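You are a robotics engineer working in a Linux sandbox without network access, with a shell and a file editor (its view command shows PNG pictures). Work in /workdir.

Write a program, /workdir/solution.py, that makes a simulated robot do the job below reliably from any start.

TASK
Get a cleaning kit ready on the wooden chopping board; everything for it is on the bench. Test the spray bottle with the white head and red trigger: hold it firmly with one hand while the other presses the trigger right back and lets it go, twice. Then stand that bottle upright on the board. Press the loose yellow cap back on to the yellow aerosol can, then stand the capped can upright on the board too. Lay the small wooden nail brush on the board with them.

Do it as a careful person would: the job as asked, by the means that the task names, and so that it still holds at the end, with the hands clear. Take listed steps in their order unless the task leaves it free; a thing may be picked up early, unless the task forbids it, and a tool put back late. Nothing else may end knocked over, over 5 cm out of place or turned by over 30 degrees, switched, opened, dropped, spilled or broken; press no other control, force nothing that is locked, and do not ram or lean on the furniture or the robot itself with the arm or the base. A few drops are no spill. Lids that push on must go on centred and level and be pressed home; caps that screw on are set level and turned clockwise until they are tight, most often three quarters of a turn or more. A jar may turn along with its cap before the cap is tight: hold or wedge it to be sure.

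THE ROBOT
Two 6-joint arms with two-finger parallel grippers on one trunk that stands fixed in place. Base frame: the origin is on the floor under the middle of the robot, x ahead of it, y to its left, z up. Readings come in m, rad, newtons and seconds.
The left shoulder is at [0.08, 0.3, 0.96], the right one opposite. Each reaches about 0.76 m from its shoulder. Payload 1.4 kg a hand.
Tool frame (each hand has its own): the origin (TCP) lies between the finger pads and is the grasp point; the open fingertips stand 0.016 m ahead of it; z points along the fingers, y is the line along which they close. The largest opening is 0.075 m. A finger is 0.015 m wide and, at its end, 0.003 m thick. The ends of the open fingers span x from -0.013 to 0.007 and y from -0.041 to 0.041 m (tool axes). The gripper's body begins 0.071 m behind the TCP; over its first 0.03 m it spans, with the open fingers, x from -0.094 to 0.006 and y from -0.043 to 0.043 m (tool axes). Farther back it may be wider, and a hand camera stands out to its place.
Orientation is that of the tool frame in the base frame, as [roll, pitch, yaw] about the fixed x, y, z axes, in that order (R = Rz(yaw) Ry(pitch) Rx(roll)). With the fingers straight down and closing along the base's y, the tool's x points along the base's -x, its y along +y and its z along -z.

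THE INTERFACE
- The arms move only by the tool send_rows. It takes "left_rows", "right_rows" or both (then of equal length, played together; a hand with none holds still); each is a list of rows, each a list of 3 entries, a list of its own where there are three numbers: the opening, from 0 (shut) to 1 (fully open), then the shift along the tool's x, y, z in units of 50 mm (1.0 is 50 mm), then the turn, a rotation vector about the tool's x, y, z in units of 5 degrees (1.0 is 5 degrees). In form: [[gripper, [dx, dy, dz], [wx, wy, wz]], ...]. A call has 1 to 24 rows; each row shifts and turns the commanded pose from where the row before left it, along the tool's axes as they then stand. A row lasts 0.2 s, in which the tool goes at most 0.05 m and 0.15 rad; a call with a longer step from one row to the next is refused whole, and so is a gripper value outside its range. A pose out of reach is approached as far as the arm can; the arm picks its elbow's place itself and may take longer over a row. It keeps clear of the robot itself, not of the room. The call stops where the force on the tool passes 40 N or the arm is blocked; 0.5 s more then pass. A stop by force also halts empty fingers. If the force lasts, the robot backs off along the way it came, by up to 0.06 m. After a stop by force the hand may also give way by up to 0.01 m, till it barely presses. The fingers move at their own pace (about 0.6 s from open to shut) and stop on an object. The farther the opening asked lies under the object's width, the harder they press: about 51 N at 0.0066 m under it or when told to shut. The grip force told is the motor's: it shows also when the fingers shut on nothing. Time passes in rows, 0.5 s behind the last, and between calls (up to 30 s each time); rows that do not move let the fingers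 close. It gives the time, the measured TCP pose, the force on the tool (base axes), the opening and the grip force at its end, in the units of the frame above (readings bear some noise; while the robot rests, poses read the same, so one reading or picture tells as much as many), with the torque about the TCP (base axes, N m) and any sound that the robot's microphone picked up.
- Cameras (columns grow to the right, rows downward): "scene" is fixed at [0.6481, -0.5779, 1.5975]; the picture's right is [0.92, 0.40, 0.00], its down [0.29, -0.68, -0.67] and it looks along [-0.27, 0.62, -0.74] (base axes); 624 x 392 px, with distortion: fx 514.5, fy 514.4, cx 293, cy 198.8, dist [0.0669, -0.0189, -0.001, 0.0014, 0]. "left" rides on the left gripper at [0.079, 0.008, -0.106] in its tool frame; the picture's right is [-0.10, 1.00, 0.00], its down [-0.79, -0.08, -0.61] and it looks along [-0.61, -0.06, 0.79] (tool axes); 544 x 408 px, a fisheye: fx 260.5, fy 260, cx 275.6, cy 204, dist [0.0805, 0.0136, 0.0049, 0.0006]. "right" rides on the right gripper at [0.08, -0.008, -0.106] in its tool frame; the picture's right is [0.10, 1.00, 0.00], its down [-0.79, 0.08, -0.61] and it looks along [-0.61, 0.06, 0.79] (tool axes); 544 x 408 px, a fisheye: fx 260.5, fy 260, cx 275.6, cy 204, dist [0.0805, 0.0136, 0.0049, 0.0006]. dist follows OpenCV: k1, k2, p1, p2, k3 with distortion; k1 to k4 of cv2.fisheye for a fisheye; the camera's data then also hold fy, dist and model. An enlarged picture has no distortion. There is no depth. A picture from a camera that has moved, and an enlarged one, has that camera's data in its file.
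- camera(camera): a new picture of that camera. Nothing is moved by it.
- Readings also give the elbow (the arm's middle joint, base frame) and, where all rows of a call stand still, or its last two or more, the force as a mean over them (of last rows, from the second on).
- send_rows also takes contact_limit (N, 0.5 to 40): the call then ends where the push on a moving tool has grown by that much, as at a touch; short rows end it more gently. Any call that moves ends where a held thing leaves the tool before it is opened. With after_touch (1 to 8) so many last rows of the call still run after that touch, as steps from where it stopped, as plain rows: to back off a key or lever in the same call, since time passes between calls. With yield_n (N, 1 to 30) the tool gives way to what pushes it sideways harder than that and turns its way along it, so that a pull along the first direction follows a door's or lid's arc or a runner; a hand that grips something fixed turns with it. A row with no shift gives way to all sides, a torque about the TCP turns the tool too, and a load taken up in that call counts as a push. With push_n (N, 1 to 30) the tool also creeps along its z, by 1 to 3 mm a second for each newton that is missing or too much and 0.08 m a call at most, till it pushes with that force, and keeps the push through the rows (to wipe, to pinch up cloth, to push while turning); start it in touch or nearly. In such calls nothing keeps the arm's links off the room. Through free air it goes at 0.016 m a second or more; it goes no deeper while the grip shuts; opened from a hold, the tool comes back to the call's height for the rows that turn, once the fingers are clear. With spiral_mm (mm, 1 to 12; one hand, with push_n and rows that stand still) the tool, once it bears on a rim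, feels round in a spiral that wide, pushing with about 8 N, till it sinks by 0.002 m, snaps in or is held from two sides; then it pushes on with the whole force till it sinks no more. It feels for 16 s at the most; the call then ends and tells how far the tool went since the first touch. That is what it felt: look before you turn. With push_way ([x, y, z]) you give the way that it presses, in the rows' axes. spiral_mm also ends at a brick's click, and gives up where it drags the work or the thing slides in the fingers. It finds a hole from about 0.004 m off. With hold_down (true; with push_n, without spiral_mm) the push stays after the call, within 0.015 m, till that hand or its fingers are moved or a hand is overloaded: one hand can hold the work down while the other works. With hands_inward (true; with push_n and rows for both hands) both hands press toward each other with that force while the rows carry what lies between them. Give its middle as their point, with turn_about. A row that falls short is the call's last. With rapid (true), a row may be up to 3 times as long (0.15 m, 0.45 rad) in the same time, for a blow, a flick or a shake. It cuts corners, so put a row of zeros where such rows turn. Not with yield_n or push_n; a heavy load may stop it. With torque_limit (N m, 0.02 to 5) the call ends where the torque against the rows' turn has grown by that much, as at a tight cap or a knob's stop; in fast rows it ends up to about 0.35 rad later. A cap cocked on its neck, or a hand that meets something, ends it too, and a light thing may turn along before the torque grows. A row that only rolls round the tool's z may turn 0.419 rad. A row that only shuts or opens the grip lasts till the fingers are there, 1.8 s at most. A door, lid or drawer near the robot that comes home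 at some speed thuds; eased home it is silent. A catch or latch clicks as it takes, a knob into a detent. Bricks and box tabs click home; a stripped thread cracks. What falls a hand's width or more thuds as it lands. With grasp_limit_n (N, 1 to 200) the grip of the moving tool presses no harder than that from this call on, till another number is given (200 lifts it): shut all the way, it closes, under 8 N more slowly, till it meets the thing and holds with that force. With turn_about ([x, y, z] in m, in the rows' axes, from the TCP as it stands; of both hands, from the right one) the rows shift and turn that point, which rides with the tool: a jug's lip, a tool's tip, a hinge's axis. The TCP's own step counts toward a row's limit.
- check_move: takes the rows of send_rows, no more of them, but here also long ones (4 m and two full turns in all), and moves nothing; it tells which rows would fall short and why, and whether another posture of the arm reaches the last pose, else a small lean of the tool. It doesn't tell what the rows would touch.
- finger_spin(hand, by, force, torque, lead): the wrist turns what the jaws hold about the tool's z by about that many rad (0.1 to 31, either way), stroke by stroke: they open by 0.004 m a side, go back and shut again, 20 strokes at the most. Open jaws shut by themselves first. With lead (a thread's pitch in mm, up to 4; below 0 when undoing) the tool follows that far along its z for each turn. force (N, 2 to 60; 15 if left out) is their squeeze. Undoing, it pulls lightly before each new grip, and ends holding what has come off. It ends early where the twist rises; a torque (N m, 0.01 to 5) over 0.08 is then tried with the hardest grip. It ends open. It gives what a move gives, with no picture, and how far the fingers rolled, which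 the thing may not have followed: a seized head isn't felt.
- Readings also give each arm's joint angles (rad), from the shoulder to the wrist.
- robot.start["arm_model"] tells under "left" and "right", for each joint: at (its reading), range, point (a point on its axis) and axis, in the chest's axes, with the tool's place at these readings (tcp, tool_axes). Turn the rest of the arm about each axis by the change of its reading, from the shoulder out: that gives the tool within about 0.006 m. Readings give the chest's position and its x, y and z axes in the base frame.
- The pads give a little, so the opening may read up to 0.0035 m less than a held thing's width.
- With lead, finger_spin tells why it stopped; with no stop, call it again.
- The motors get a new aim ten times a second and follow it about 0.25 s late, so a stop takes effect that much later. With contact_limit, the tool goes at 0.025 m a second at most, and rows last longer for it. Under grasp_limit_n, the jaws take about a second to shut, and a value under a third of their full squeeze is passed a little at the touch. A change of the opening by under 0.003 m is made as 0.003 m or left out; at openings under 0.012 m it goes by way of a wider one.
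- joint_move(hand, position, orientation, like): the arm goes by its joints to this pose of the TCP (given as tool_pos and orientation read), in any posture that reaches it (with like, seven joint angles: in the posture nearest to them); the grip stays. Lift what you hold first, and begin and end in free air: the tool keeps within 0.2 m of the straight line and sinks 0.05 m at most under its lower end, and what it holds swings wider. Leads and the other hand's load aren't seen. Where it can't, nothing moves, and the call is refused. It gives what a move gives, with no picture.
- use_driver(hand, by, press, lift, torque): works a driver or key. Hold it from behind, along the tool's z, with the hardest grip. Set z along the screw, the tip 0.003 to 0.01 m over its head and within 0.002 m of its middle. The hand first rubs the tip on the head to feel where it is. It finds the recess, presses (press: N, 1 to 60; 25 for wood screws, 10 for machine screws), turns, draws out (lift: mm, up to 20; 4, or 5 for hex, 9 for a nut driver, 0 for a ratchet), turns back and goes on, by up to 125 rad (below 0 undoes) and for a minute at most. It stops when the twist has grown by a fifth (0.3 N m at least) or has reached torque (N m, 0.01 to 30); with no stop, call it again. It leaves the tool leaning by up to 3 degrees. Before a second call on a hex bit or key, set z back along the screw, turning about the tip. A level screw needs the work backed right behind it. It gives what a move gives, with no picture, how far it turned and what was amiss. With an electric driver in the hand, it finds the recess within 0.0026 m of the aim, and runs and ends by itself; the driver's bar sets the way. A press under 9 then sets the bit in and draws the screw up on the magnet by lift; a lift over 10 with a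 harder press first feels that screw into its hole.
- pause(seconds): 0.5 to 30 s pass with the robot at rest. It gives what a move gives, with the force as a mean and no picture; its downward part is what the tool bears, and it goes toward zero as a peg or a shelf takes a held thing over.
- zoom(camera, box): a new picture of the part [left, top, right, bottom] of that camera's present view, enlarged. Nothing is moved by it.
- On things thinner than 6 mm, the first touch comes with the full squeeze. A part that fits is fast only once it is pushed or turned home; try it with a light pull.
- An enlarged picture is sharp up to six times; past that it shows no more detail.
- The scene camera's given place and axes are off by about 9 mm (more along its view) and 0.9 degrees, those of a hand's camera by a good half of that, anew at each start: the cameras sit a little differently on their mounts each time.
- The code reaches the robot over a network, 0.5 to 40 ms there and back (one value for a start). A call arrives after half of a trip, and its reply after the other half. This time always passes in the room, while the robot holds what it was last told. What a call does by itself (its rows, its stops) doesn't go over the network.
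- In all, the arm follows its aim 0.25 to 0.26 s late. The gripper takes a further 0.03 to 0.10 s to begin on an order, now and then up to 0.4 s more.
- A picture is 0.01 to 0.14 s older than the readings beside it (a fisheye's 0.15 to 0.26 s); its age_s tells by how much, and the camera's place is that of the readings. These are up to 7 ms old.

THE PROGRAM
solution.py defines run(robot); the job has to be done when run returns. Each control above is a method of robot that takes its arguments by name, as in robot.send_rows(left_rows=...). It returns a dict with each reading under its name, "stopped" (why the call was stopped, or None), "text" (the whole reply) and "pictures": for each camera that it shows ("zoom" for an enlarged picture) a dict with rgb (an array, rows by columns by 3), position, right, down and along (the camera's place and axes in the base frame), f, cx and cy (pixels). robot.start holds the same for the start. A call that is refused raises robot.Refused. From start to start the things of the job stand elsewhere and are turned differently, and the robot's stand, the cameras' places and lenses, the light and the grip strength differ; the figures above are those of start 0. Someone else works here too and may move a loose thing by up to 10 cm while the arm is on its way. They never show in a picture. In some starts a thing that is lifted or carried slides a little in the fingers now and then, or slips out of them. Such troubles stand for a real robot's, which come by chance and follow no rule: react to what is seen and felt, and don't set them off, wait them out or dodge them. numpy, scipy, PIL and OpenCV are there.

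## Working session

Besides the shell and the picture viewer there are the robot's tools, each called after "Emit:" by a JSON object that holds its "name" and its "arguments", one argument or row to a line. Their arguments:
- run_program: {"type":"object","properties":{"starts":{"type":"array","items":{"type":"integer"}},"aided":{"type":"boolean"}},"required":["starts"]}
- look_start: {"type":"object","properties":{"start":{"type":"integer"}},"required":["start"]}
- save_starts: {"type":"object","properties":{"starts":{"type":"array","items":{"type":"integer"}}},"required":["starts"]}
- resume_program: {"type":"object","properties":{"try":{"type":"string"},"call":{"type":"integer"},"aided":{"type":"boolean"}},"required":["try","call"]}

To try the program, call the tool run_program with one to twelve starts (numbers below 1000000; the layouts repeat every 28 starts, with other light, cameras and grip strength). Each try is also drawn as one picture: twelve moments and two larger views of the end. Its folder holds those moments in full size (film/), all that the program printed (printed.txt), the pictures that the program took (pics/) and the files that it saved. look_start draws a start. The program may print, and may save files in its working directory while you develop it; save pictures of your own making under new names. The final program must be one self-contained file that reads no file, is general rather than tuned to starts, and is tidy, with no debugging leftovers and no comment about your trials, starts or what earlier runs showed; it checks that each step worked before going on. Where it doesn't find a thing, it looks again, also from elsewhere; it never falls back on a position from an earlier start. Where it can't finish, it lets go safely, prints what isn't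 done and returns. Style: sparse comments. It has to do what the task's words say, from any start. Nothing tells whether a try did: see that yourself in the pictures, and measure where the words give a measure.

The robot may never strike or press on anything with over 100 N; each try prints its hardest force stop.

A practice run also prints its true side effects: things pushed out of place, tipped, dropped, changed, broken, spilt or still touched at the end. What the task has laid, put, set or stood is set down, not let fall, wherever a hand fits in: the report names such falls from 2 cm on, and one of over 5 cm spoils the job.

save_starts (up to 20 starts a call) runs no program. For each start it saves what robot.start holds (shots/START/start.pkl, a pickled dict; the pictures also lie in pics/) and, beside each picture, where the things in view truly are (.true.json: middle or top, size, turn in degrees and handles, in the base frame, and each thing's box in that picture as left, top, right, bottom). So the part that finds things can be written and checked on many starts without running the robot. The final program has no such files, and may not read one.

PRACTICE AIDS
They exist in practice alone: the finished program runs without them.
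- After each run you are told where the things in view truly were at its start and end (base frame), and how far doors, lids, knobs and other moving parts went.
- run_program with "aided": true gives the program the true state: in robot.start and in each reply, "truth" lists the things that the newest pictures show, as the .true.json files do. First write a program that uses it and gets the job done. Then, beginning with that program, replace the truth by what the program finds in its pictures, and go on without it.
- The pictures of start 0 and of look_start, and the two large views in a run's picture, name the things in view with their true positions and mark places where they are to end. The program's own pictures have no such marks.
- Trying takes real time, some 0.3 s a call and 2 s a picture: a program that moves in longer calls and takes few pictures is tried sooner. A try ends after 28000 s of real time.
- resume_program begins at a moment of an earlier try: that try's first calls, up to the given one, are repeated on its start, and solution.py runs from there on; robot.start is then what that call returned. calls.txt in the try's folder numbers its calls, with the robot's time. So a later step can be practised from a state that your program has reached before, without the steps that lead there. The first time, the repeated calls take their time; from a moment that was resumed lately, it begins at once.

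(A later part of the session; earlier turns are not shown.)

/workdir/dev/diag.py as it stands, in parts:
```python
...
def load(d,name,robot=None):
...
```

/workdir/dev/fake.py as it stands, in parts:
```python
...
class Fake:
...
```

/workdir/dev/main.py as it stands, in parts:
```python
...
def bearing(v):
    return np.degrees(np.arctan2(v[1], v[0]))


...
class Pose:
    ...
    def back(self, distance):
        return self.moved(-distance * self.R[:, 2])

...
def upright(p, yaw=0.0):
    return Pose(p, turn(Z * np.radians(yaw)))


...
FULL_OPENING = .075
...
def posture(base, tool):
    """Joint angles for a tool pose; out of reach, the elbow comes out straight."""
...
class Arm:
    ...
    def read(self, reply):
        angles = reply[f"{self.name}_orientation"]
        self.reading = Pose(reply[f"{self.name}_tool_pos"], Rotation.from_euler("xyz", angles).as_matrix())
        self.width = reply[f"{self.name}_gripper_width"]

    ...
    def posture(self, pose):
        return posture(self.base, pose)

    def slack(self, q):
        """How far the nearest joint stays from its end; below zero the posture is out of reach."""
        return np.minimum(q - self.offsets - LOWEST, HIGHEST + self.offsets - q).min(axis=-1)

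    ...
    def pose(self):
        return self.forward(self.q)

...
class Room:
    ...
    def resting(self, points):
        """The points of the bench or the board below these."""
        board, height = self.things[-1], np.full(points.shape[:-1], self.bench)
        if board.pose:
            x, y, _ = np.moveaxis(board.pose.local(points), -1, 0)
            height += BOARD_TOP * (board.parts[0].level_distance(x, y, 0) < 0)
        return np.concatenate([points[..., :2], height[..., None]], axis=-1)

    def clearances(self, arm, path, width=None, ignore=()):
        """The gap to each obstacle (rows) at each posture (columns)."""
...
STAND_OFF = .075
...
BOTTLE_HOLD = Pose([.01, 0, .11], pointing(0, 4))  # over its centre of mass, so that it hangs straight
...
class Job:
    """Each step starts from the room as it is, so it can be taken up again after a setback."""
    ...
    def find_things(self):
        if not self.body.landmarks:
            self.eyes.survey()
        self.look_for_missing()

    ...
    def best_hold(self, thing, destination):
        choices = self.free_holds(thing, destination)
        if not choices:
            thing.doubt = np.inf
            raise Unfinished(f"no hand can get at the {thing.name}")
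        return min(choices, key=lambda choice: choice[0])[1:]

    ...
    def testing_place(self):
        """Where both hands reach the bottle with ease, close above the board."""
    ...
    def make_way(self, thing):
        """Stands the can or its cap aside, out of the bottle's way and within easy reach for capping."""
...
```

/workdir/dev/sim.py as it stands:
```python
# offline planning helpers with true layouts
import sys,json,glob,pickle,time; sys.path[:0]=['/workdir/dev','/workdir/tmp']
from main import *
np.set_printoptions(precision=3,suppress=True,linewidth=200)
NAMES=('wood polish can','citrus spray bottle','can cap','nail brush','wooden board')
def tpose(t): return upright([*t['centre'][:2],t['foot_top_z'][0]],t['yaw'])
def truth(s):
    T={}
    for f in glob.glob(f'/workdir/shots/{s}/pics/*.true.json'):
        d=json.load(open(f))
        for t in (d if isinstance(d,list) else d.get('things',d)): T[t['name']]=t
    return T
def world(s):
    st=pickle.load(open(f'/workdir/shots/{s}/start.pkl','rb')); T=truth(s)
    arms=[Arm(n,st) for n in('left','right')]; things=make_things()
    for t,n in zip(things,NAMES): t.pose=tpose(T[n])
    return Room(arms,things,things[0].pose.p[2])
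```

```bash
cd /workdir && cat runs/047_start135/out.txt | cut -c1-220; cat dev/calls.py; cat dev/fk; cat dev/ed.py
```

```text
== block 92 0
  96 go<take<block:  (can 0.65/337 tle 0.62/390 cap 0.82/122 ush 0.00/0 ard 0.80/251)
  101 take<block: | CAP s0.86 n120 d1.8 m1 e[-1 1 -0]  (can 0.67/151 tle 0.70/343 ush 0.16/28 ard 0.85/247)
  104 take<block: | CAP s0.78 n58 d2.0 m1 e[-1 1 1]  (can 0.61/35 tle 0.42/23 ush 0.57/21 ard 0.81/119)
  111 take<block: | CAP* s0.87 n75 d1.8 m1 e[-2 -0 1] tilt 1/1  (can 0.64/105 tle 0.70/264 ush 0.56/25 ard 0.86/249)
  116 set_down<block: | CAP* s0.88 n72 d1.8 m1 e[-1 0 1]  (can 0.50/60 tle 0.59/265 ush 0.47/21 ard 0.87/231)
  125 set_down<block: | CAP s0.82 n120 d1.7 m0 e[-1 -0 -0]  (can 0.59/60 tle 0.66/310 ush 0.60/48 ard 0.85/287)
== test the spray bottle 125 115.7
  130 take<test_bottle: | SPRAY BOTTLE s0.75 n551 d1.5 m1 e[0 -1 -1] y-0  (can 0.43/76 cap 0.80/84 ush 0.00/0 ard 0.77/115)
  133 take<test_bottle: | SPRAY BOTTLE s0.57 n188 d1.5 m1 e[-1 -0 -1] y-1  (can 0.00/0 cap 0.00/0 ush 0.00/0 ard 0.57/21)
  141 take<test_bottle: | SPRAY BOTTLE* s0.68 n428 d1.9 m3 e[-0 -1 -1] y2 tilt 1/1  (can 0.60/126 cap 0.69/60 ush 0.00/0 ard 0.86/150)
Trying again: the spray bottle has moved.
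  149 go<test_bottle: | SPRAY BOTTLE* s0.65 n441 d1.7 m1 e[1 -2 -1] y1 tilt 1/1  (can 0.65/146 cap 0.70/60 ush 0.00/0 ard 0.85/127)
  157 go<test_bottle: | SPRAY BOTTLE* s0.62 n424 d1.6 m1 e[2 -1 -2] y-0 tilt 0/1  (can 0.64/150 cap 0.70/60 ush 0.19/11 ard 0.71/106)
  165 test_bottle: | SPRAY BOTTLE* s0.65 n394 d1.5 m1 e[2 -1 -2] y0 tilt 0/1  (can 0.63/143 cap 0.65/60 ush 0.28/13 ard 0.80/91)
  168 go<test_bottle:  (can 0.67/162 cap 0.67/44 ush 0.30/13 ard 0.00/0)
  170 test_bottle: | SPRAY BOTTLE* s0.67 n188 d2.4 m2 e[0 -1 -0] y1 tilt 2/1  (can 0.41/102 cap 0.00/0 ush 0.00/0 ard 0.00/0)
   !! 174 ['heard: click']
Trying again: the spray bottle slipped out of the fingers.
  186 look_for_missing<recover: | SPRAY BOTTLE s0.64 n577 d1.6 m7 e[0 -0 0] y0  (can 0.57/319 cap 0.80/102 ush 0.62/74 ard 0.82/297)
  190 go<take<test_bottle:  (can 0.63/162 tle 0.61/580 cap 0.66/62 ush 0.49/52 ard 0.82/295)
  193 go<take<test_bottle:  (can 0.61/114 tle 0.63/576 cap 0.49/62 ush 0.30/10 ard 0.79/232)
  197 take<test_bottle: | SPRAY BOTTLE s0.71 n550 d1.4 m1 e[2 -1 0] y1  (can 0.53/44 cap 0.60/51 ush 0.55/20 ard 0.83/172)
  200 take<test_bottle: | SPRAY BOTTLE s0.45 n178 d1.6 m2 e[0 -1 -1] y-1  (can 0.00/0 cap 0.00/0 ush 0.17/3 ard 0.42/12)
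  207 take<test_bottle: | SPRAY BOTTLE* s0.61 n432 d1.6 m3 e[4 -2 1] y-4 tilt 7/8  (can 0.58/120 cap 0.63/40 ush 0.00/0 ard 0.82/131)
Trying again: the spray bottle slipped out of the fingers.
   !! 211 ['heard: thud']
      search spray bottle (0.14,) False  e[-110 -2 69] y-49 tilt 0/90
  218 look_for_missing<recover: | SPRAY BOTTLE s0.01 n581 dinf m0 e[-110 -2 69] y-49 tilt 0/90  (can 0.58/327 cap 0.80/105 ush 0.63/74 ard 0.80/305)
      search spray bottle (0.14,) False  e[-110 -2 69] y-49 tilt 0/90
      search spray bottle (0.14,) False  e[-110 -2 69] y-49 tilt 0/90
  224 look_for_missing<recover: | SPRAY BOTTLE s-0.06 n582 dinf m0 e[-110 -2 69] y-49 tilt 0/90  (can 0.62/275 cap 0.75/81 ush 0.42/104 ard 0.86/315)
      search spray bottle (0.14,) False  e[-110 -2 69] y-49 tilt 0/90
      search spray bottle (0.14,) False  e[-110 -2 69] y-49 tilt 0/90
  231 look_for_missing<recover: | SPRAY BOTTLE s-0.03 n605 dinf m0 e[-110 -2 69] y-49 tilt 0/90  (can 0.57/257 cap 0.71/82 ush 0.41/139 ard 0.62/349)
      search spray bottle (inf,) False  e[-110 -2 69] y-49 tilt 0/90
      search spray bottle (0.14,) False  e[-110 -2 69] y-49 tilt 0/90
  237 look_for_missing<recover: | SPRAY BOTTLE s-0.05 n641 dinf m0 e[-110 -2 69] y-49 tilt 0/90  (can 0.61/449 cap 0.74/122 ush 0.66/126 ard 0.64/313)
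      search spray bottle (inf,) False  e[-110 -2 69] y-49 tilt 0/90
Trying again: the spray bottle can't be found.
      search spray bottle (0.14,) False  e[-110 -2 69] y-49 tilt 0/90
  243 look_for_missing<recover: | SPRAY BOTTLE s0.01 n580 dinf m0 e[-110 -2 69] y-49 tilt 0/90  (can 0.61/327 cap 0.82/108 ush 0.61/74 ard 0.79/305)
      search spray bottle (0.14,) False  e[-110 -2 69] y-49 tilt 0/90
      search spray bottle (0.14,) False  e[-110 -2 69] y-49 tilt 0/90
  249 look_for_missing<recover: | SPRAY BOTTLE s-0.06 n583 dinf m0 e[-110 -2 69] y-49 tilt 0/90  (can 0.61/277 cap 0.81/97 ush 0.47/100 ard 0.86/310)
      search spray bottle (0.14,) False  e[-110 -2 69] y-49 tilt 0/90
      search spray bottle (0.14,) False  e[-110 -2 69] y-49 tilt 0/90
  256 look_for_missing<recover: | SPRAY BOTTLE s-0.04 n603 dinf m0 e[-110 -2 69] y-49 tilt 0/90  (can 0.55/259 cap 0.75/99 ush 0.47/139 ard 0.59/349)
      search spray bottle (inf,) False  e[-110 -2 69] y-49 tilt 0/90
      search spray bottle (0.14,) False  e[-110 -2 69] y-49 tilt 0/90
  262 look_for_missing<recover: | SPRAY BOTTLE s-0.01 n641 dinf m0 e[-110 -2 69] y-49 tilt 0/90  (can 0.60/453 cap 0.74/122 ush 0.66/129 ard 0.64/313)
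      search spray bottle (inf,) False  e[-110 -2 69] y-49 tilt 0/90
Trying again: the spray bottle can't be found.
      search spray bottle (0.14,) False  e[-110 -2 69] y-49 tilt 0/90
  268 look_for_missing<recover: | SPRAY BOTTLE s0.03 n581 dinf m0 e[-110 -2 69] y-49 tilt 0/90  (can 0.60/326 cap 0.77/108 ush 0.68/74 ard 0.79/305)
      search spray bottle (0.14,) False  e[-110 -2 69] y-49 tilt 0/90
      search spray bottle (0.14,) False  e[-110 -2 69] y-49 tilt 0/90
  274 look_for_missing<recover: | SPRAY BOTTLE s-0.05 n585 dinf m0 e[-110 -2 69] y-49 tilt 0/90  (can 0.61/276 cap 0.76/80 ush 0.45/100 ard 0.86/310)
      search spray bottle (0.14,) False  e[-110 -2 69] y-49 tilt 0/90
      search spray bottle (0.14,) False  e[-110 -2 69] y-49 tilt 0/90
  281 look_for_missing<recover: | SPRAY BOTTLE s-0.07 n608 dinf m0 e[-110 -2 69] y-49 tilt 0/90  (can 0.56/258 cap 0.74/81 ush 0.49/140 ard 0.59/348)
      search spray bottle (inf,) False  e[-110 -2 69] y-49 tilt 0/90
      search spray bottle (0.14,) False  e[-110 -2 69] y-49 tilt 0/90
  287 look_for_missing<recover: | SPRAY BOTTLE s-0.03 n641 dinf m0 e[-110 -2 69] y-49 tilt 0/90  (can 0.60/455 cap 0.73/122 ush 0.65/127 ard 0.63/314)
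      search spray bottle (inf,) False  e[-110 -2 69] y-49 tilt 0/90
Trying again: the spray bottle can't be found.
      search spray bottle (0.14,) False  e[-110 -2 69] y-49 tilt 0/90
  293 look_for_missing<recover: | SPRAY BOTTLE s-0.04 n581 dinf m0 e[-110 -2 69] y-49 tilt 0/90  (can 0.58/326 cap 0.75/110 ush 0.67/74 ard 0.79/305)
      search spray bottle (0.14,) False  e[-110 -2 69] y-49 tilt 0/90
      search spray bottle (0.14,) False  e[-110 -2 69] y-49 tilt 0/90
  299 look_for_missing<recover: | SPRAY BOTTLE s-0.03 n581 dinf m0 e[-110 -2 69] y-49 tilt 0/90  (can 0.62/275 cap 0.77/84 ush 0.57/99 ard 0.85/311)
      search spray bottle (0.14,) False  e[-110 -2 69] y-49 tilt 0/90
      search spray bottle (0.14,) False  e[-110 -2 69] y-49 tilt 0/90
  306 look_for_missing<recover: | SPRAY BOTTLE s-0.07 n600 dinf m0 e[-110 -2 69] y-49 tilt 0/90  (can 0.54/256 cap 0.74/85 ush 0.47/138 ard 0.59/348)
      search spray bottle (inf,) False  e[-110 -2 69] y-49 tilt 0/90
      search spray bottle (0.14,) False  e[-110 -2 69] y-49 tilt 0/90
  312 look_for_missing<recover: | SPRAY BOTTLE s-0.01 n639 dinf m0 e[-110 -2 69] y-49 tilt 0/90  (can 0.60/453 cap 0.76/122 ush 0.68/126 ard 0.64/311)
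      search spray bottle (inf,) False  e[-110 -2 69] y-49 tilt 0/90
Trying again: the spray bottle can't be found.
      search spray bottle (0.14,) False  e[-110 -2 69] y-49 tilt 0/90
  318 look_for_missing<recover: | SPRAY BOTTLE s0.04 n587 dinf m0 e[-110 -2 69] y-49 tilt 0/90  (can 0.60/326 cap 0.80/106 ush 0.66/74 ard 0.80/302)
      search spray bottle (0.14,) False  e[-110 -2 69] y-49 tilt 0/90
      search spray bottle (0.14,) False  e[-110 -2 69] y-49 tilt 0/90
  324 look_for_missing<recover: | SPRAY BOTTLE s-0.04 n584 dinf m0 e[-110 -2 69] y-49 tilt 0/90  (can 0.61/280 cap 0.78/90 ush 0.49/100 ard 0.86/310)
      search spray bottle (0.14,) False  e[-110 -2 69] y-49 tilt 0/90
      search spray bottle (0.14,) False  e[-110 -2 69] y-49 tilt 0/90
  331 look_for_missing<recover: | SPRAY BOTTLE s-0.07 n603 dinf m0 e[-110 -2 69] y-49 tilt 0/90  (can 0.55/261 cap 0.74/91 ush 0.48/140 ard 0.61/350)
      search spray bottle (inf,) False  e[-110 -2 69] y-49 tilt 0/90
      search spray bottle (0.14,) False  e[-110 -2 69] y-49 tilt 0/90
  337 look_for_missing<recover: | SPRAY BOTTLE s-0.02 n639 dinf m0 e[-110 -2 69] y-49 tilt 0/90  (can 0.60/455 cap 0.72/122 ush 0.66/128 ard 0.61/312)
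      search spray bottle (inf,) False  e[-110 -2 69] y-49 tilt 0/90
Trying again: the spray bottle can't be found.
      search spray bottle (0.14,) False  e[-110 -2 69] y-49 tilt 0/90
  343 look_for_missing<recover: | SPRAY BOTTLE s0.05 n581 dinf m0 e[-110 -2 69] y-49 tilt 0/90  (can 0.58/326 cap 0.78/108 ush 0.66/74 ard 0.80/306)
      search spray bottle (0.14,) False  e[-110 -2 69] y-49 tilt 0/90
      search spray bottle (0.14,) False  e[-110 -2 69] y-49 tilt 0/90
  349 look_for_missing<recover: | SPRAY BOTTLE s-0.04 n584 dinf m0 e[-110 -2 69] y-49 tilt 0/90  (can 0.61/279 cap 0.77/90 ush 0.45/100 ard 0.86/310)
      search spray bottle (0.14,) False  e[-110 -2 69] y-49 tilt 0/90
      search spray bottle (0.14,) False  e[-110 -2 69] y-49 tilt 0/90
  356 look_for_missing<recover: | SPRAY BOTTLE s-0.06 n605 dinf m0 e[-110 -2 69] y-49 tilt 0/90  (can 0.54/261 cap 0.74/92 ush 0.49/136 ard 0.61/350)
      search spray bottle (inf,) False  e[-110 -2 69] y-49 tilt 0/90
      search spray bottle (0.14,) False  e[-110 -2 69] y-49 tilt 0/90
  362 look_for_missing<recover: | SPRAY BOTTLE s-0.04 n643 dinf m0 e[-110 -2 69] y-49 tilt 0/90  (can 0.60/455 cap 0.73/122 ush 0.67/128 ard 0.62/314)
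      search spray bottle (inf,) False  e[-110 -2 69] y-49 tilt 0/90
Trying again: the spray bottle can't be found.
      search spray bottle (0.14,) False  e[-110 -2 69] y-49 tilt 0/90
  368 look_for_missing<recover: | SPRAY BOTTLE s0.03 n578 dinf m0 e[-110 -2 69] y-49 tilt 0/90  (can 0.59/325 cap 0.78/108 ush 0.66/74 ard 0.79/307)
      search spray bottle (0.14,) False  e[-110 -2 69] y-49 tilt 0/90
      search spray bottle (0.14,) False  e[-110 -2 69] y-49 tilt 0/90
  374 look_for_missing<recover: | SPRAY BOTTLE s0.01 n585 dinf m0 e[-110 -2 69] y-49 tilt 0/90  (can 0.59/278 cap 0.78/97 ush 0.52/102 ard 0.86/313)
      search spray bottle (0.14,) False  e[-110 -2 69] y-49 tilt 0/90
      search spray bottle (0.14,) False  e[-110 -2 69] y-49 tilt 0/90
  381 look_for_missing<recover: | SPRAY BOTTLE s-0.01 n607 dinf m0 e[-110 -2 69] y-49 tilt 0/90  (can 0.55/259 cap 0.77/99 ush 0.48/140 ard 0.61/348)
      search spray bottle (inf,) False  e[-110 -2 69] y-49 tilt 0/90
      search spray bottle (0.14,) False  e[-110 -2 69] y-49 tilt 0/90
  387 look_for_missing<recover: | SPRAY BOTTLE s-0.03 n643 dinf m0 e[-110 -2 69] y-49 tilt 0/90  (can 0.62/450 cap 0.71/122 ush 0.66/128 ard 0.65/314)
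      search spray bottle (inf,) False  e[-110 -2 69] y-49 tilt 0/90
Trying again: the spray bottle can't be found.
      search spray bottle (0.14,) False  e[-110 -2 69] y-49 tilt 0/90
  393 look_for_missing<recover: | SPRAY BOTTLE s0.02 n580 dinf m0 e[-110 -2 69] y-49 tilt 0/90  (can 0.59/329 cap 0.81/108 ush 0.66/74 ard 0.78/304)
      search spray bottle (0.14,) False  e[-110 -2 69] y-49 tilt 0/90
      search spray bottle (0.14,) False  e[-110 -2 69] y-49 tilt 0/90
  399 look_for_missing<recover: | SPRAY BOTTLE s-0.01 n584 dinf m0 e[-110 -2 69] y-49 tilt 0/90  (can 0.61/275 cap 0.75/76 ush 0.51/100 ard 0.85/310)
      search spray bottle (0.14,) False  e[-110 -2 69] y-49 tilt 0/90
      search spray bottle (0.14,) False  e[-110 -2 69] y-49 tilt 0/90
  406 look_for_missing<recover: | SPRAY BOTTLE s-0.06 n604 dinf m0 e[-110 -2 69] y-49 tilt 0/90  (can 0.55/256 cap 0.69/77 ush 0.51/138 ard 0.60/349)
      search spray bottle (inf,) False  e[-110 -2 69] y-49 tilt 0/90
      search spray bottle (0.14,) False  e[-110 -2 69] y-49 tilt 0/90
  412 look_for_missing<recover: | SPRAY BOTTLE s-0.03 n643 dinf m0 e[-110 -2 69] y-49 tilt 0/90  (can 0.60/471 cap 0.74/122 ush 0.68/119 ard 0.59/314)
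      search spray bottle (inf,) False  e[-110 -2 69] y-49 tilt 0/90
Trying again: the spray bottle can't be found.
      search spray bottle (0.14,) False  e[-110 -2 69] y-49 tilt 0/90
  418 look_for_missing<recover: | SPRAY BOTTLE s0.03 n580 dinf m0 e[-110 -2 69] y-49 tilt 0/90  (can 0.59/327 cap 0.79/110 ush 0.66/74 ard 0.79/309)
      search spray bottle (0.14,) False  e[-110 -2 69] y-49 tilt 0/90
      search spray bottle (0.14,) False  e[-110 -2 69] y-49 tilt 0/90
  424 look_for_missing<recover: | SPRAY BOTTLE s-0.02 n586 dinf m0 e[-110 -2 69] y-49 tilt 0/90  (can 0.63/277 cap 0.76/84 ush 0.58/102 ard 0.86/314)
      search spray bottle (0.14,) False  e[-110 -2 69] y-49 tilt 0/90
      search spray bottle (0.14,) False  e[-110 -2 69] y-49 tilt 0/90
  431 look_for_missing<recover: | SPRAY BOTTLE s-0.05 n604 dinf m0 e[-110 -2 69] y-49 tilt 0/90  (can 0.57/258 cap 0.71/83 ush 0.47/134 ard 0.61/350)
      search spray bottle (inf,) False  e[-110 -2 69] y-49 tilt 0/90
      search spray bottle (0.14,) False  e[-110 -2 69] y-49 tilt 0/90
  437 look_for_missing<recover: | SPRAY BOTTLE s-0.02 n641 dinf m0 e[-110 -2 69] y-49 tilt 0/90  (can 0.61/455 cap 0.72/122 ush 0.66/128 ard 0.60/311)
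      search spray bottle (inf,) False  e[-110 -2 69] y-49 tilt 0/90
GAVE UP the spray bottle can't be found
real 756
import sys,pickle,numpy as np
log=pickle.load(open(sys.argv[1]+'/log.pkl','rb')); a,b=int(sys.argv[2]),int(sys.argv[3]); h=sys.argv[4]; name=sys.argv[5:]; last={}
for n,k,args,r in log:
    if a<=n<=b:
        if k=='send_rows' and h+'_rows' in args: print(n,r['t'],len(args[h+'_rows']),np.round(r[h+'_tool_pos'],4).tolist(),'w',r[h+'_gripper_width'],r[h+'_grip_force'],np.round(r[h+'_contact_force'],1).tolist(),(r['stopped'] or '')[:30],*[l for l in r['text'].split('\n') if 'heard' in l])
        for t in r.get('truth',[]):
            if any(t['name'].endswith(x) for x in name) and last.get(t['name'])!=t['centre']: last[t['name']]=t['centre']; print('   ',n,t['name'][-6:],t['centre'],t.get('yaw'),t.get('tilt'),t.get('foot_top_z'))
#!/bin/bash
cd /workdir; dev/py -c "import main"; export OMP_NUM_THREADS=1 OPENBLAS_NUM_THREADS=1; dev/py dev/fake.py $1 'range(14,28)' > tmp/o0 2>&1 & dev/py dev/fake.py $1 'range(14)'; wait; cat tmp/o0
def sub(f,*pairs):
    f='/workdir/'+f; s=open(f).read()
    for a,b in pairs:
        if isinstance(a,tuple):
            i=s.index(a[0]); j=s.index(a[1],i) if a[1] else len(s); s=s[:i]+b+s[j:]
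        else:
            assert a in s,(f,a); s=s.replace(a,b)
    open(f,'w').write(s)
```

```bash
cd /workdir && dev/py dev/calls.py runs/047_start135 150 290 right "spray bottle" 2>&1 | cut -c1-200 | head -80
```

```text
150 137.5 2 [0.6027, -0.0558, 1.0221] w 0.0574 28.5 [-5.6, -1.6, -2.2] 
    150 bottle [0.595, -0.06, 1.011] 25.0 2 [0.911, 1.112]
151 138.4 2 [0.5977, -0.037, 1.0253] w 0.0574 28.8 [-2.5, -1.2, -2.3] 
    151 bottle [0.59, -0.041, 1.014] 30.0 1 [0.914, 1.114]
152 139.3 2 [0.5913, -0.0175, 1.0288] w 0.0574 28.9 [-6.6, -2.4, -3.4] 
    152 bottle [0.584, -0.022, 1.018] 35.0 1 [0.917, 1.118]
153 140.3 2 [0.5853, -0.0043, 1.029] w 0.0574 29.0 [-5.2, -2.9, -2.8] 
    153 bottle [0.579, -0.009, 1.018] 38.0 1 [0.917, 1.118]
154 141.2 2 [0.5832, -0.0001, 1.0283] w 0.0574 29.3 [-6.1, -2.9, -2.4] 
    154 bottle [0.577, -0.005, 1.017] 40.0 1 [0.917, 1.117]
158 142.6 2 [0.5813, 0.0096, 1.028] w 0.0574 28.7 [-0.9, -1.4, -2.3] 
    158 bottle [0.576, 0.005, 1.016] 42.0 1 [0.916, 1.116]
159 143.5 2 [0.5759, 0.0256, 1.0273] w 0.0574 28.4 [-6.4, -2.6, -2.5] 
    159 bottle [0.571, 0.021, 1.016] 47.0 1 [0.915, 1.116]
160 144.4 2 [0.5679, 0.0422, 1.0254] w 0.0574 29.2 [-6.7, -3.1, -3.5] 
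    160 bottle [0.564, 0.037, 1.013] 53.0 1 [0.913, 1.114]
161 145.3 2 [0.5628, 0.053, 1.0233] w 0.0574 28.7 [-4.5, -3.6, 0.3] 
    161 bottle [0.56, 0.048, 1.012] 57.0 1 [0.911, 1.112]
162 146.2 2 [0.5618, 0.056, 1.0211] w 0.0574 28.7 [-6.1, -1.9, -2.1] 
    162 bottle [0.559, 0.051, 1.009] 58.0 1 [0.908, 1.109]
    174 bottle [0.558, 0.049, 1.008] 62.0 2 [0.907, 1.109]
    176 bottle [0.557, 0.047, 1.008] 68.0 3 [0.906, 1.11]
178 162.7 3 [0.5619, 0.0549, 1.0171] w 0.0521 27.3 [1.9, 0.1, -0.4] 
    178 bottle [0.556, 0.046, 1.004] 68.0 3 [0.903, 1.104]
179 164.2 4 [0.5619, 0.0552, 1.0177] w 0.075 0.1 [-2.1, -1.3, 0.2] 
    179 bottle [0.558, 0.042, 0.978] 68.0 0 [0.879, 1.078]
180 166.3 8 [0.5422, -0.0168, 1.0269] w 0.075 0.1 [5.7, 1.8, -0.8] 
182 172.9 13 [0.339, -0.2289, 1.1303] w 0.075 0.1 [2.8, 0.4, 2.3] 
188 176.5 6 [0.4405, -0.1872, 1.0828] w 0.075 0.0 [-0.2, -0.9, 0.6] 
191 178.7 6 [0.5067, -0.1078, 1.0398] w 0.075 0.1 [-0.7, -0.4, 1.7] 
194 180.8 6 [0.5105, -0.0046, 0.9957] w 0.075 0.1 [1.1, -0.8, 1.1] 
198 183.3 8 [0.5655, 0.047, 0.9938] w 0.075 0.0 [-4.0, -3.1, -0.4] 
199 184.0 1 [0.5657, 0.0461, 0.991] w 0.075 0.1 [2.5, 2.0, 3.3] 
201 186.3 4 [0.5657, 0.0468, 0.9922] w 0.0554 29.4 [1.4, 0.9, 1.3] 
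202 187.4 3 [0.5665, 0.0454, 0.9939] w 0.0553 29.2 [0.1, 0.8, -0.1] 
    202 bottle [0.558, 0.042, 0.979] 61.0 0 [0.879, 1.079]
203 188.5 2 [0.565, 0.0447, 1.0009] w 0.054 28.8 [1.5, 0.5, -3.0] 
    203 bottle [0.555, 0.04, 0.984] 59.0 5 [0.88, 1.088]
204 189.4 2 [0.5655, 0.0443, 1.0076] w 0.0536 26.2 [-5.1, -2.0, -4.2] 
    204 bottle [0.554, 0.04, 0.991] 58.0 8 [0.886, 1.097]
208 190.8 2 [0.5639, 0.0491, 1.0184] w 0.0536 26.5 [-4.3, -2.0, -1.9] 
    208 bottle [0.554, 0.045, 1.002] 60.0 5 [0.898, 1.106]
209 192.3 2 [0.5651, 0.0539, 1.0252] w 0.0512 27.6 [-5.4, -2.2, -2.2] 
    209 bottle [0.554, 0.049, 1.008] 59.0 18 [0.897, 1.119]
210 193.5 3 [0.563, 0.0527, 1.0136] w 0.0511 27.3 [-0.8, -0.6, -2.8] 
    210 bottle [0.551, 0.047, 0.997] 59.0 20 [0.885, 1.109]
211 195.0 4 [0.5641, 0.0529, 1.018] w 0.075 0.1 [-1.5, 0.0, -0.9]  heard: thud
    211 bottle [0.67, 0.05, 0.909] 108.0 90 [0.87, 0.948]
212 197.1 8 [0.5169, -0.0052, 1.0231] w 0.075 0.1 [4.3, 3.9, -0.6] 
214 201.4 13 [0.3383, -0.2321, 1.1296] w 0.075 0.2 [0.2, 1.9, -2.2] 
220 206.4 6 [0.3194, -0.1278, 1.1562] w 0.075 0.1 [-1.6, -0.8, -3.7] 
233 218.8 12 [0.3014, -0.3011, 1.0423] w 0.075 0.0 [1.9, 1.6, 0.9] 
239 224.7 7 [0.341, -0.2309, 1.1268] w 0.075 0.0 [-3.1, 0.0, -2.6] 
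245 229.7 6 [0.3173, -0.1283, 1.151] w 0.075 0.1 [-0.6, -2.3, -3.8] 
258 242.0 11 [0.3022, -0.3021, 1.0405] w 0.075 0.1 [1.0, -2.0, 0.9] 
264 248.1 7 [0.3435, -0.2309, 1.1285] w 0.075 0.0 [0.5, -0.1, 2.1] 
270 253.2 6 [0.3183, -0.1299, 1.1557] w 0.075 0.0 [-1.4, -2.0, -3.8] 
283 265.6 11 [0.3015, -0.301, 1.0399] w 0.075 0.2 [1.1, 0.5, 2.1] 
289 271.6 7 [0.3415, -0.2303, 1.1243] w 0.075 0.0 [-3.6, -1.3, -3.1] 
```

```bash
cd /workdir && grep -n "Trying\|!!" runs/046_start135/out.txt | cut -c1-200; grep -l "bottle slipped" runs/*/out.txt runs/*/printed.txt 2>/dev/null; cat dev/fake.py
```

```text
21:   !! 106 ['stopped in row 2 (right hand): the held thing left the tool; the commanded pose is now the measured one']
22:Trying again: the spray bottle slipped out of the fingers.
34:   !! 170 ['heard: click']
35:   !! 172 ['heard: click']
runs/012_start29/out.txt
runs/012_start30/out.txt
runs/012_start35/out.txt
runs/026_start120/out.txt
runs/028_start120/out.txt
runs/031_start135/out.txt
runs/032_start135/out.txt
runs/038_start135/out.txt
runs/046_start135/out.txt
runs/047_start135/out.txt
runs/012_start29/printed.txt
runs/012_start30/printed.txt
runs/012_start35/printed.txt
runs/025_start121/printed.txt
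runs/038_start135/printed.txt
# kinematic dry run of the job on the saved layouts
from sim import *
import main,io,contextlib,traceback
class Fake:
    def __init__(s,k):
        s.start=pickle.load(open(f'/workdir/shots/{k}/start.pkl','rb')); s.truth=truth(k); s.n=0; s.rows=0; s.looks=0
class FB(Body):
    def send(s,aims,rest=0,**o):
        for a,ps in aims.items():
            s.robot.rows+=len(ps)+rest+2.5
            if ps: a.command=ps[-1]
            q=a.aimed
            if a.load>=0:
                for i in range(15): q=a.aimed-a.lean(q)
                a.reading=a.aim_for(q)
            near=a.held or min(s.J.room.things[:-1],key=lambda t:t.distance(a.pose.p[None])[0])
            a.width=.075*a.opening if a.opening else near.width
            if a.held:
                a.check_hold(); s.top[a.held.name]=max([s.top.get(a.held.name,0)]+[round((a.forward(posture(a.given_base,p)-a.lean(a.q))@a.grasp).p[2]-s.J.room.bench,2) for p in ps if len(ps)>6])
        s.heard+='click'+('snap' if a.load<-10 else '')
class FE(Eyes):
    def survey(s):
        for t,n in zip(s.room.things,NAMES): t.pose=tpose(s.body.robot.truth[n]); t.doubt=0
        b=s.room.things[1].pose; s.room.bench=b.p[2]; s.edge=b@Pose(-.158*X); s.ground=level_grid([.25,-.7],[.95,.7],b.p[2]); L=b.local(s.ground)
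        s.clutter=gaussian_filter(1.*((L[...,1]<-.28)&(abs(L[...,0]+.015)<.012)),5); s.body.landmarks=1; s.b=b
        if MOVE:
            rng=np.random.default_rng(s.body.robot.k+100*MOVE); t=s.room.things[MOVE%5]
            for _ in range(200):
                a=rng.uniform(0,7); p=t.pose.moved(rng.uniform(.05,.1)*np.array([np.cos(a),np.sin(a),0]),Z*rng.normal(0,.2))
                if s.edge.local(p(t.shell) if not t.flat else p.p-[.07,0,0])[...,0].min()>0.005 and min(min(o.distance(p(t.shell)).min(),t.distance(o.pose(o.shell),p).min()) for o in s.room.things if o is not t)>.015 and b.local(p(t.shell))[:,0].max()<.13: t.pose=p; break
    def observe(s,*ts,arms=None):
        s.body.robot.looks+=1
        for t in ts: t.doubt=0
        return []
main.FRICTION=FRICTION*1e-3; main.Eyes=FE; main.Body=FB
MOVE=int(sys.argv[1])
_r=Room.route
def route(s,arm,goal,*a,**k):
    p=_r(s,arm,goal,*a,**k)
    if p is None and len(sys.argv)>3:
        q=arm.posture(goal); print('  noway',arm.name,arm.held and arm.held.name,'from',arm.pose.p,'to',goal.p,'dip',round(np.degrees(np.arcsin(-goal.R[2,2]))),q,round(arm.slack(q),3),'\n    ',s.clearances(arm,np.array([arm.q,q])).T.round(3).tolist(),[t.pose.p[:2].round(3).tolist() for t in s.things],s.bench,file=sys.stderr)
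    if p is not None and not (arm.side>0 and sys._getframe(2).f_code.co_name=="test_bottle"):
        b,r=arm.balls(p); z=b[...,2]-r-s.bench; i=np.unravel_index(z.argmin(),z.shape)
        if z.min()<.012 and len(sys.argv)>3: print('low',arm.name,i,b[i],z.min(),p[i[0]],J.eyes.edge.local(b[i])[0],file=sys.stderr)
        c=s.clearances(arm,p); c=c+(c[:,:1]<.003)*(c>=c[:,:1]-.002); GAP.append((round(1e3*c.min()),sys._getframe(2).f_code.co_name,arm.name,int(c.min(axis=1).argmin()),int(c.min(axis=0).argmin()),len(p)))
    return p
GAP=[]
Room.route=route
for k in eval(sys.argv[2]):
    r=Fake(k); r.k=k; J=Job(r); J.body.J=J; J.body.top={}; t=time.time(); o=io.StringIO(); res='ok'; park=None
    try:
        with contextlib.redirect_stdout(o):
            for name,step in J.steps():
                J.persist(step)
                if 'test' in name: park=J.eyes.b.local(J.can.pose.p)[:2]
    except Unfinished as e: res=f'FAIL {name}: {e} '+str([(f.name,f.lineno) for f in traceback.extract_tb(e.__traceback__)[2:-1]])
    print(k,res,[l[14:] for l in o.getvalue().split('\n') if l][:2],park,[int(1e3*J.rim_gap(t,t.pose)) for t in(J.bottle,J.can,J.brush)],[float(v) for v in J.body.top.values()],round(r.rows*.2),'s',r.looks,round(time.time()-t),min(GAP)); GAP.clear()
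    if len(sys.argv)>3: print('   ',[(t.name,t.pose.p[:2].round(3).tolist(),round(t.pose.yaw)) for t in J.room.things],[tpose(r.truth[n]).p[:2].round(3).tolist() for n in NAMES])
```

```bash
cd /workdir && dev/py dev/calls.py runs/046_start135 101 112 right "spray bottle" | cut -c1-170; for r in 012_start29 012_start30 012_start35 026_start120 028_start120 031_start135 038_start135; do echo == $r; grep -B2 "bottle slipped" runs/$r/out.txt | cut -c1-170; done; grep -c "left the tool" runs/*/out.txt | grep -v ":0" | wc -l; grep -B1 "slipped out" runs/*/out.txt | grep -v "slipped out" | grep -v "^--" | grep -v "left the tool" | cut -c1-150
```

```text
101 98.2 8 [0.6222, -0.1233, 0.968] w 0.075 0.1 [-5.1, -1.8, 0.1] 
    101 bottle [0.611, -0.121, 0.956] 1.0 0 [0.857, 1.056]
103 100.7 4 [0.6226, -0.1237, 0.9676] w 0.0507 30.7 [-3.8, -0.9, 0.6] 
104 101.8 3 [0.6229, -0.1236, 0.9688] w 0.0507 30.0 [-1.0, -0.3, -1.8] 
105 102.7 2 [0.623, -0.1231, 0.976] w 0.0507 30.0 [0.3, -1.4, -5.6] 
    105 bottle [0.611, -0.121, 0.963] 1.0 2 [0.862, 1.064]
106 104.7 2 [0.6286, -0.1218, 1.0097] w 0.0354 30.1 [-0.3, -0.1, -1.0] stopped in row 2 (right hand):
    106 bottle [0.601, -0.12, 0.957] 0.0 0 [0.857, 1.057]
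107 105.8 3 [0.6286, -0.1218, 1.0097] w 0.0354 30.7 [-0.2, -0.1, -0.5] 
108 107.3 4 [0.6286, -0.1216, 1.0097] w 0.075 0.1 [-0.3, -0.8, -0.9] 
    108 bottle [0.601, -0.121, 0.956] 0.0 0 [0.857, 1.056]
109 109.4 8 [0.5539, -0.1234, 1.0127] w 0.075 0.1 [5.2, 0.9, -0.3] 
111 113.9 14 [0.3371, -0.2682, 1.1299] w 0.075 0.1 [0.8, 1.4, -1.3] 
== 012_start29
  File "/workdir/dev/main.py", line 194, in check_hold
    raise Unfinished(f"the {thing.name} slipped out of the fingers")
main.Unfinished: the spray bottle slipped out of the fingers
== 012_start30
  File "/workdir/dev/main.py", line 194, in check_hold
    raise Unfinished(f"the {thing.name} slipped out of the fingers")
main.Unfinished: the spray bottle slipped out of the fingers
== 012_start35
  File "/workdir/dev/main.py", line 194, in check_hold
    raise Unfinished(f"the {thing.name} slipped out of the fingers")
main.Unfinished: the spray bottle slipped out of the fingers
== 026_start120
  81 take<test_bottle: | SPRAY BOTTLE s0.64 n183 d1.8 m2 e[3 2 -2] y1  (can 0.00/0 cap 0.39/11 ush 0.00/0 ard 0.63/34)
   !! 84 ['stopped in row 5 (right hand): the held thing left the tool; the commanded pose is now the measured one']
Trying again: the spray bottle slipped out of the fingers.
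== 028_start120
  106 take<test_bottle: | SPRAY BOTTLE s0.66 n194 d1.8 m1 e[3 1 -2] y1  (can 0.00/0 cap 0.36/10 ush 0.00/0 ard 0.65/35)
   !! 112 ['stopped in row 1 (right hand): the held thing left the tool; the commanded pose is now the measured one']
Trying again: the spray bottle slipped out of the fingers.
--
  134 take<test_bottle: | SPRAY BOTTLE s0.63 n192 d1.8 m2 e[3 2 -1] y0  (can 0.00/0 cap 0.47/15 ush 0.00/0 ard 0.70/45)
   !! 140 ['stopped in row 1 (right hand): the held thing left the tool; the commanded pose is now the measured one']
Trying again: the spray bottle slipped out of the fingers.
== 031_start135
  103 take<test_bottle: | SPRAY BOTTLE s0.59 n211 d1.7 m1 e[0 1 -1] y-0  (can 0.00/0 cap 0.37/11 ush 0.00/0 ard 0.77/56)
   !! 107 ['heard: thud', 'stopped in row 2 (right hand): the held thing left the tool; the commanded pose is now the measured one']
Trying again: the spray bottle slipped out of the fingers.
== 038_start135
   !! 109 ['heard: thud', 'stopped in row 2 (right hand): the held thing left the tool; the commanded pose is now the measured one']
the spray bottle slipped out of the fingers
18
runs/012_start28/out.txt-  File "/workdir/dev/main.py", line 194, in check_hold
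runs/012_start29/out.txt-  File "/workdir/dev/main.py", line 194, in check_hold
runs/012_start30/out.txt-  File "/workdir/dev/main.py", line 194, in check_hold
runs/012_start35/out.txt-  File "/workdir/dev/main.py", line 194, in check_hold
runs/047_start135/out.txt-   !! 174 ['heard: click']
runs/047_start135/out.txt-  207 take<test_bottle: | SPRAY BOTTLE* s0.61 n432 d1.6 m3 e[4 -2 1] y-4 tilt 7/8  (can 0.58/120 cap 0.63/40 ush 0.00/0 ard 
```

```bash
cd /workdir && cat > tmp/skew.py <<'E'
import sys; sys.argv=['x','0','[]']
exec(open('/workdir/dev/fake.py').read())
for k in range(28):
    r=Fake(k); r.k=k; J=Job(r); J.body.J=J; J.body.top={}; J.find_things(); J.make_way(J.can)
    arm=J.right; out=[]
    for skew in (-8,0,8):
        tool=J.bottle.pose@upright([0,0,0],skew)@BOTTLE_HOLD
        path=np.array([arm.posture(tool.back(d)) for d in np.linspace(0,STAND_OFF,5)])
        g=J.room.clearances(arm,path,FULL_OPENING,(J.bottle,J.left))[1:].min(axis=1)
        out.append((round(float(arm.slack(path).min()),2),int(g.min()*1e3),int(g.argmin())))
    place=J.testing_place(); _,h=J.best_hold(J.bottle,place.p)
    tool=upright(J.room.resting(place.p),place.yaw)@BOTTLE_HOLD
    path=np.array([arm.posture(tool.back(d)) for d in np.linspace(0,STAND_OFF,5)])
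    print(k,out,'chosen',round(bearing(h.R[:,2])),'test',place.p.round(3),round(place.yaw),'retake slack',arm.slack(path).min().round(2))
E
dev/py tmp/skew.py
```

```text
0 [(0.6, 39, 1), (0.57, 28, 1), (0.56, 12, 1)] chosen 0 test [ 0.51 -0.    0.91] 70 retake slack 0.54
1 [(0.62, 36, 1), (0.59, 25, 1), (0.57, 10, 1)] chosen 0 test [0.51  0.1   0.915] 70 retake slack 0.77
2 [(0.62, 39, 1), (0.55, 28, 1), (0.48, 12, 1)] chosen 0 test [0.485 0.1   0.913] 70 retake slack 0.77
3 [(0.62, 39, 1), (0.59, 27, 1), (0.58, 12, 1)] chosen 0 test [0.535 0.025 0.903] 60 retake slack 0.71
4 [(0.61, 38, 1), (0.57, 26, 1), (0.55, 11, 1)] chosen 0 test [0.535 0.075 0.91 ] 70 retake slack 0.7
5 [(0.58, 38, 1), (0.55, 26, 1), (0.53, 11, 1)] chosen 0 test [0.485 0.1   0.903] 80 retake slack 0.57
6 [(0.65, 37, 1), (0.61, 26, 1), (0.58, 10, 1)] chosen 0 test [0.56 0.1  0.91] 70 retake slack 0.73
7 [(0.61, 38, 1), (0.58, 27, 1), (0.56, 11, 1)] chosen 0 test [0.585 0.025 0.904] 50 retake slack 0.74
8 [(0.66, 38, 1), (0.62, 27, 1), (0.6, 11, 1)] chosen 0 test [0.535 0.175 0.916] 80 retake slack 0.56
9 [(0.56, 37, 1), (0.53, 26, 1), (0.51, 10, 1)] chosen 0 test [0.51  0.025 0.905] 70 retake slack 0.6
10 [(0.47, 37, 1), (0.41, 26, 1), (0.37, 10, 1)] chosen 0 test [ 0.51  -0.025  0.903] 70 retake slack 0.48
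11 [(0.49, 38, 1), (0.43, 26, 1), (0.4, 11, 1)] chosen 0 test [0.51  0.025 0.908] 80 retake slack 0.38
12 [(0.65, 38, 1), (0.6, 26, 1), (0.57, 11, 1)] chosen 0 test [0.46  0.125 0.914] 80 retake slack 0.65
13 [(0.69, 39, 1), (0.66, 27, 1), (0.65, 12, 1)] chosen 0 test [0.535 0.125 0.921] 70 retake slack 0.8
14 [(0.46, 38, 1), (0.39, 27, 1), (0.36, 11, 1)] chosen 0 test [0.46  0.125 0.904] 80 retake slack 0.65
15 [(0.5, 37, 1), (0.42, 25, 1), (0.36, 9, 1)] chosen 0 test [0.46  0.175 0.904] 80 retake slack 0.74
16 [(0.58, 37, 1), (0.54, 26, 1), (0.48, 10, 1)] chosen 0 test [0.51  0.075 0.907] 70 retake slack 0.72
17 [(0.72, 37, 1), (0.68, 26, 1), (0.65, 10, 1)] chosen 0 test [0.51  0.175 0.918] 80 retake slack 0.69
18 [(0.62, 38, 1), (0.59, 27, 1), (0.57, 12, 1)] chosen 0 test [ 0.61  -0.025  0.907] 40 retake slack 0.73
19 [(0.65, 38, 1), (0.61, 26, 1), (0.58, 11, 1)] chosen 0 test [0.51  0.125 0.907] 80 retake slack 0.59
20 [(0.63, 39, 1), (0.57, 28, 1), (0.52, 12, 1)] chosen 0 test [ 0.485 -0.     0.918] 70 retake slack 0.56
21 [(0.66, 38, 1), (0.63, 26, 1), (0.62, 11, 1)] chosen 0 test [0.46  0.125 0.92 ] 70 retake slack 0.78
22 [(0.59, 38, 1), (0.52, 26, 1), (0.47, 10, 1)] chosen 0 test [0.535 0.025 0.914] 60 retake slack 0.76
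23 [(0.63, 38, 1), (0.59, 27, 1), (0.56, 11, 1)] chosen 0 test [0.56  0.05  0.904] 60 retake slack 0.76
24 [(0.69, 38, 1), (0.65, 26, 1), (0.63, 11, 1)] chosen 0 test [0.485 0.1   0.916] 70 retake slack 0.78
25 [(0.64, 37, 1), (0.72, 26, 1), (0.67, 10, 1)] chosen 0 test [0.585 0.125 0.907] 70 retake slack 0.61
26 [(0.69, 39, 1), (0.66, 27, 1), (0.64, 12, 1)] chosen 0 test [0.56  0.1   0.914] 70 retake slack 0.73
27 [(0.41, 38, 1), (0.35, 27, 1), (0.32, 11, 1)] chosen 0 test [ 0.46  -0.     0.903] 70 retake slack 0.57
```

```bash
cd /workdir && cat > tmp/lt.py <<'E'
import glob,pickle,numpy as np
for f in sorted(glob.glob('runs/0[2-4]*/log.pkl')):
    try: log=pickle.load(open(f,'rb'))
    except Exception as e: continue
    rows=[(n,a,r) for n,k,a,r in log if k=='send_rows']
    for i,(n,a,r) in enumerate(rows):
        if 'left the tool' in r['text']:
            h='left' if '(left hand)' in r['text'] else 'right'
            print(f[5:18],n,h,[round(x[2][h+'_gripper_width']*1e3,1) for x in rows[i-1:i+3]],[x[2][h+'_grip_force'] for x in rows[i-1:i+2]],bool(r['stopped']))
E
dev/py tmp/lt.py; cat dev/slips.py
```

```text
021_start77/l 256 left [35.3, 0.0, 0.0, 59.8] [49.7, 35.2, 34.6] True
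022_start109/ 55 right [56.1, 0.0, 0.0, 75.0] [60.0, 45.9, 45.6] True
023_start92/l 257 left [35.0, 0.0, 0.0, 59.8] [55.9, 41.1, 41.3] True
024_start92/l 262 left [35.0, 0.0, 0.0, 59.8] [56.0, 43.1, 42.7] True
026_start120/ 84 right [52.5, 38.4, 37.0, 75.0] [26.0, 2.2, 27.2] True
028_start120/ 112 right [48.1, 40.7, 40.5, 74.5] [0.0, 25.9, 27.7] True
028_start120/ 140 right [53.8, 36.7, 36.5, 74.5] [0.0, 25.4, 26.4] True
028_start120/ 165 right [48.1, 42.2, 42.2, 42.2] [0.1, 25.4, 25.2] True
031_start135/ 107 right [52.2, 16.8, 0.0, 75.0] [29.5, 0.1, 0.0] True
032_start135/ 107 right [52.2, 32.6] [29.3, 0.2] True
038_start135/ 109 right [52.2, 13.0] [29.4, 0.0] True
042_start135/ 168 right [51.0, 37.5, 38.6, 38.8] [30.7, 31.1, 7.8] True
042_start135/ 192 right [51.7, 4.9, 0.0, 0.0] [5.4, 0.1, 21.4] True
046_start135/ 106 right [50.7, 35.4, 35.4, 75.0] [30.0, 30.1, 30.7] True
# finds moves of held things relative to the hand, from the truth in the logs
import sys,pickle,numpy as np,os
from scipy.spatial.transform import Rotation as Ro
W={'wood polish can':.055,'citrus spray bottle':.053,'can cap':.056,'nail brush':.035}
tot={}
for d in sys.argv[1:]:
    if not os.path.exists(d+'/log.pkl'): continue
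    log=pickle.load(open(d+'/log.pkl','rb')); T={}; held={}; out=[]
    for n,k,a,r in log:
        seen={t['name']:t for t in r.get('truth',[])}; T.update(seen)
        if k=='send_rows': R=r
        if n<34: continue
        for h in('left','right'):
            p=np.array(R[h+'_tool_pos']); M=Ro.from_euler('xyz',R[h+'_orientation']).as_matrix(); w=R[h+'_gripper_width']
            if k=='send_rows' and h+'_rows' in a:
                o=a[h+'_rows'][-1][0]
                if o>0: held.pop(h,None)
                elif 'grasp_limit_n' in a and w>.02 and 'click' not in r['text']:
                    nm={15:'can cap',30:'citrus spray bottle'}.get(a['grasp_limit_n'],'nail brush' if w<.045 else 'wood polish can')
                    if nm in T: held[h]=[nm,(T[nm]['centre']-p)@M,T[nm]['centre'][2],r['t']]; tot[nm]=tot.get(nm,0)+1
            if h in held:
                nm,rel,z0,t0=held[h]
                if nm in seen or w<.01:
                    e=((T[nm]['centre']-p)@M-rel)@M.T
                    if np.linalg.norm(e)>.007 or w<.01:
                        out.append(f"{nm[-6:]}@{n} +{R['t']-t0:.0f}s {(e*1e3).round().astype(int)} w{w*1e3:.0f} h{1e3*(T[nm]['centre'][2]-z0):.0f} tilt{T[nm].get('tilt')}"); held[h][1]=(T[nm]['centre']-p)@M
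                        if w<.01: held.pop(h)
    if out: print(d[5:],' | '.join(out[:4]))
print(tot)
```

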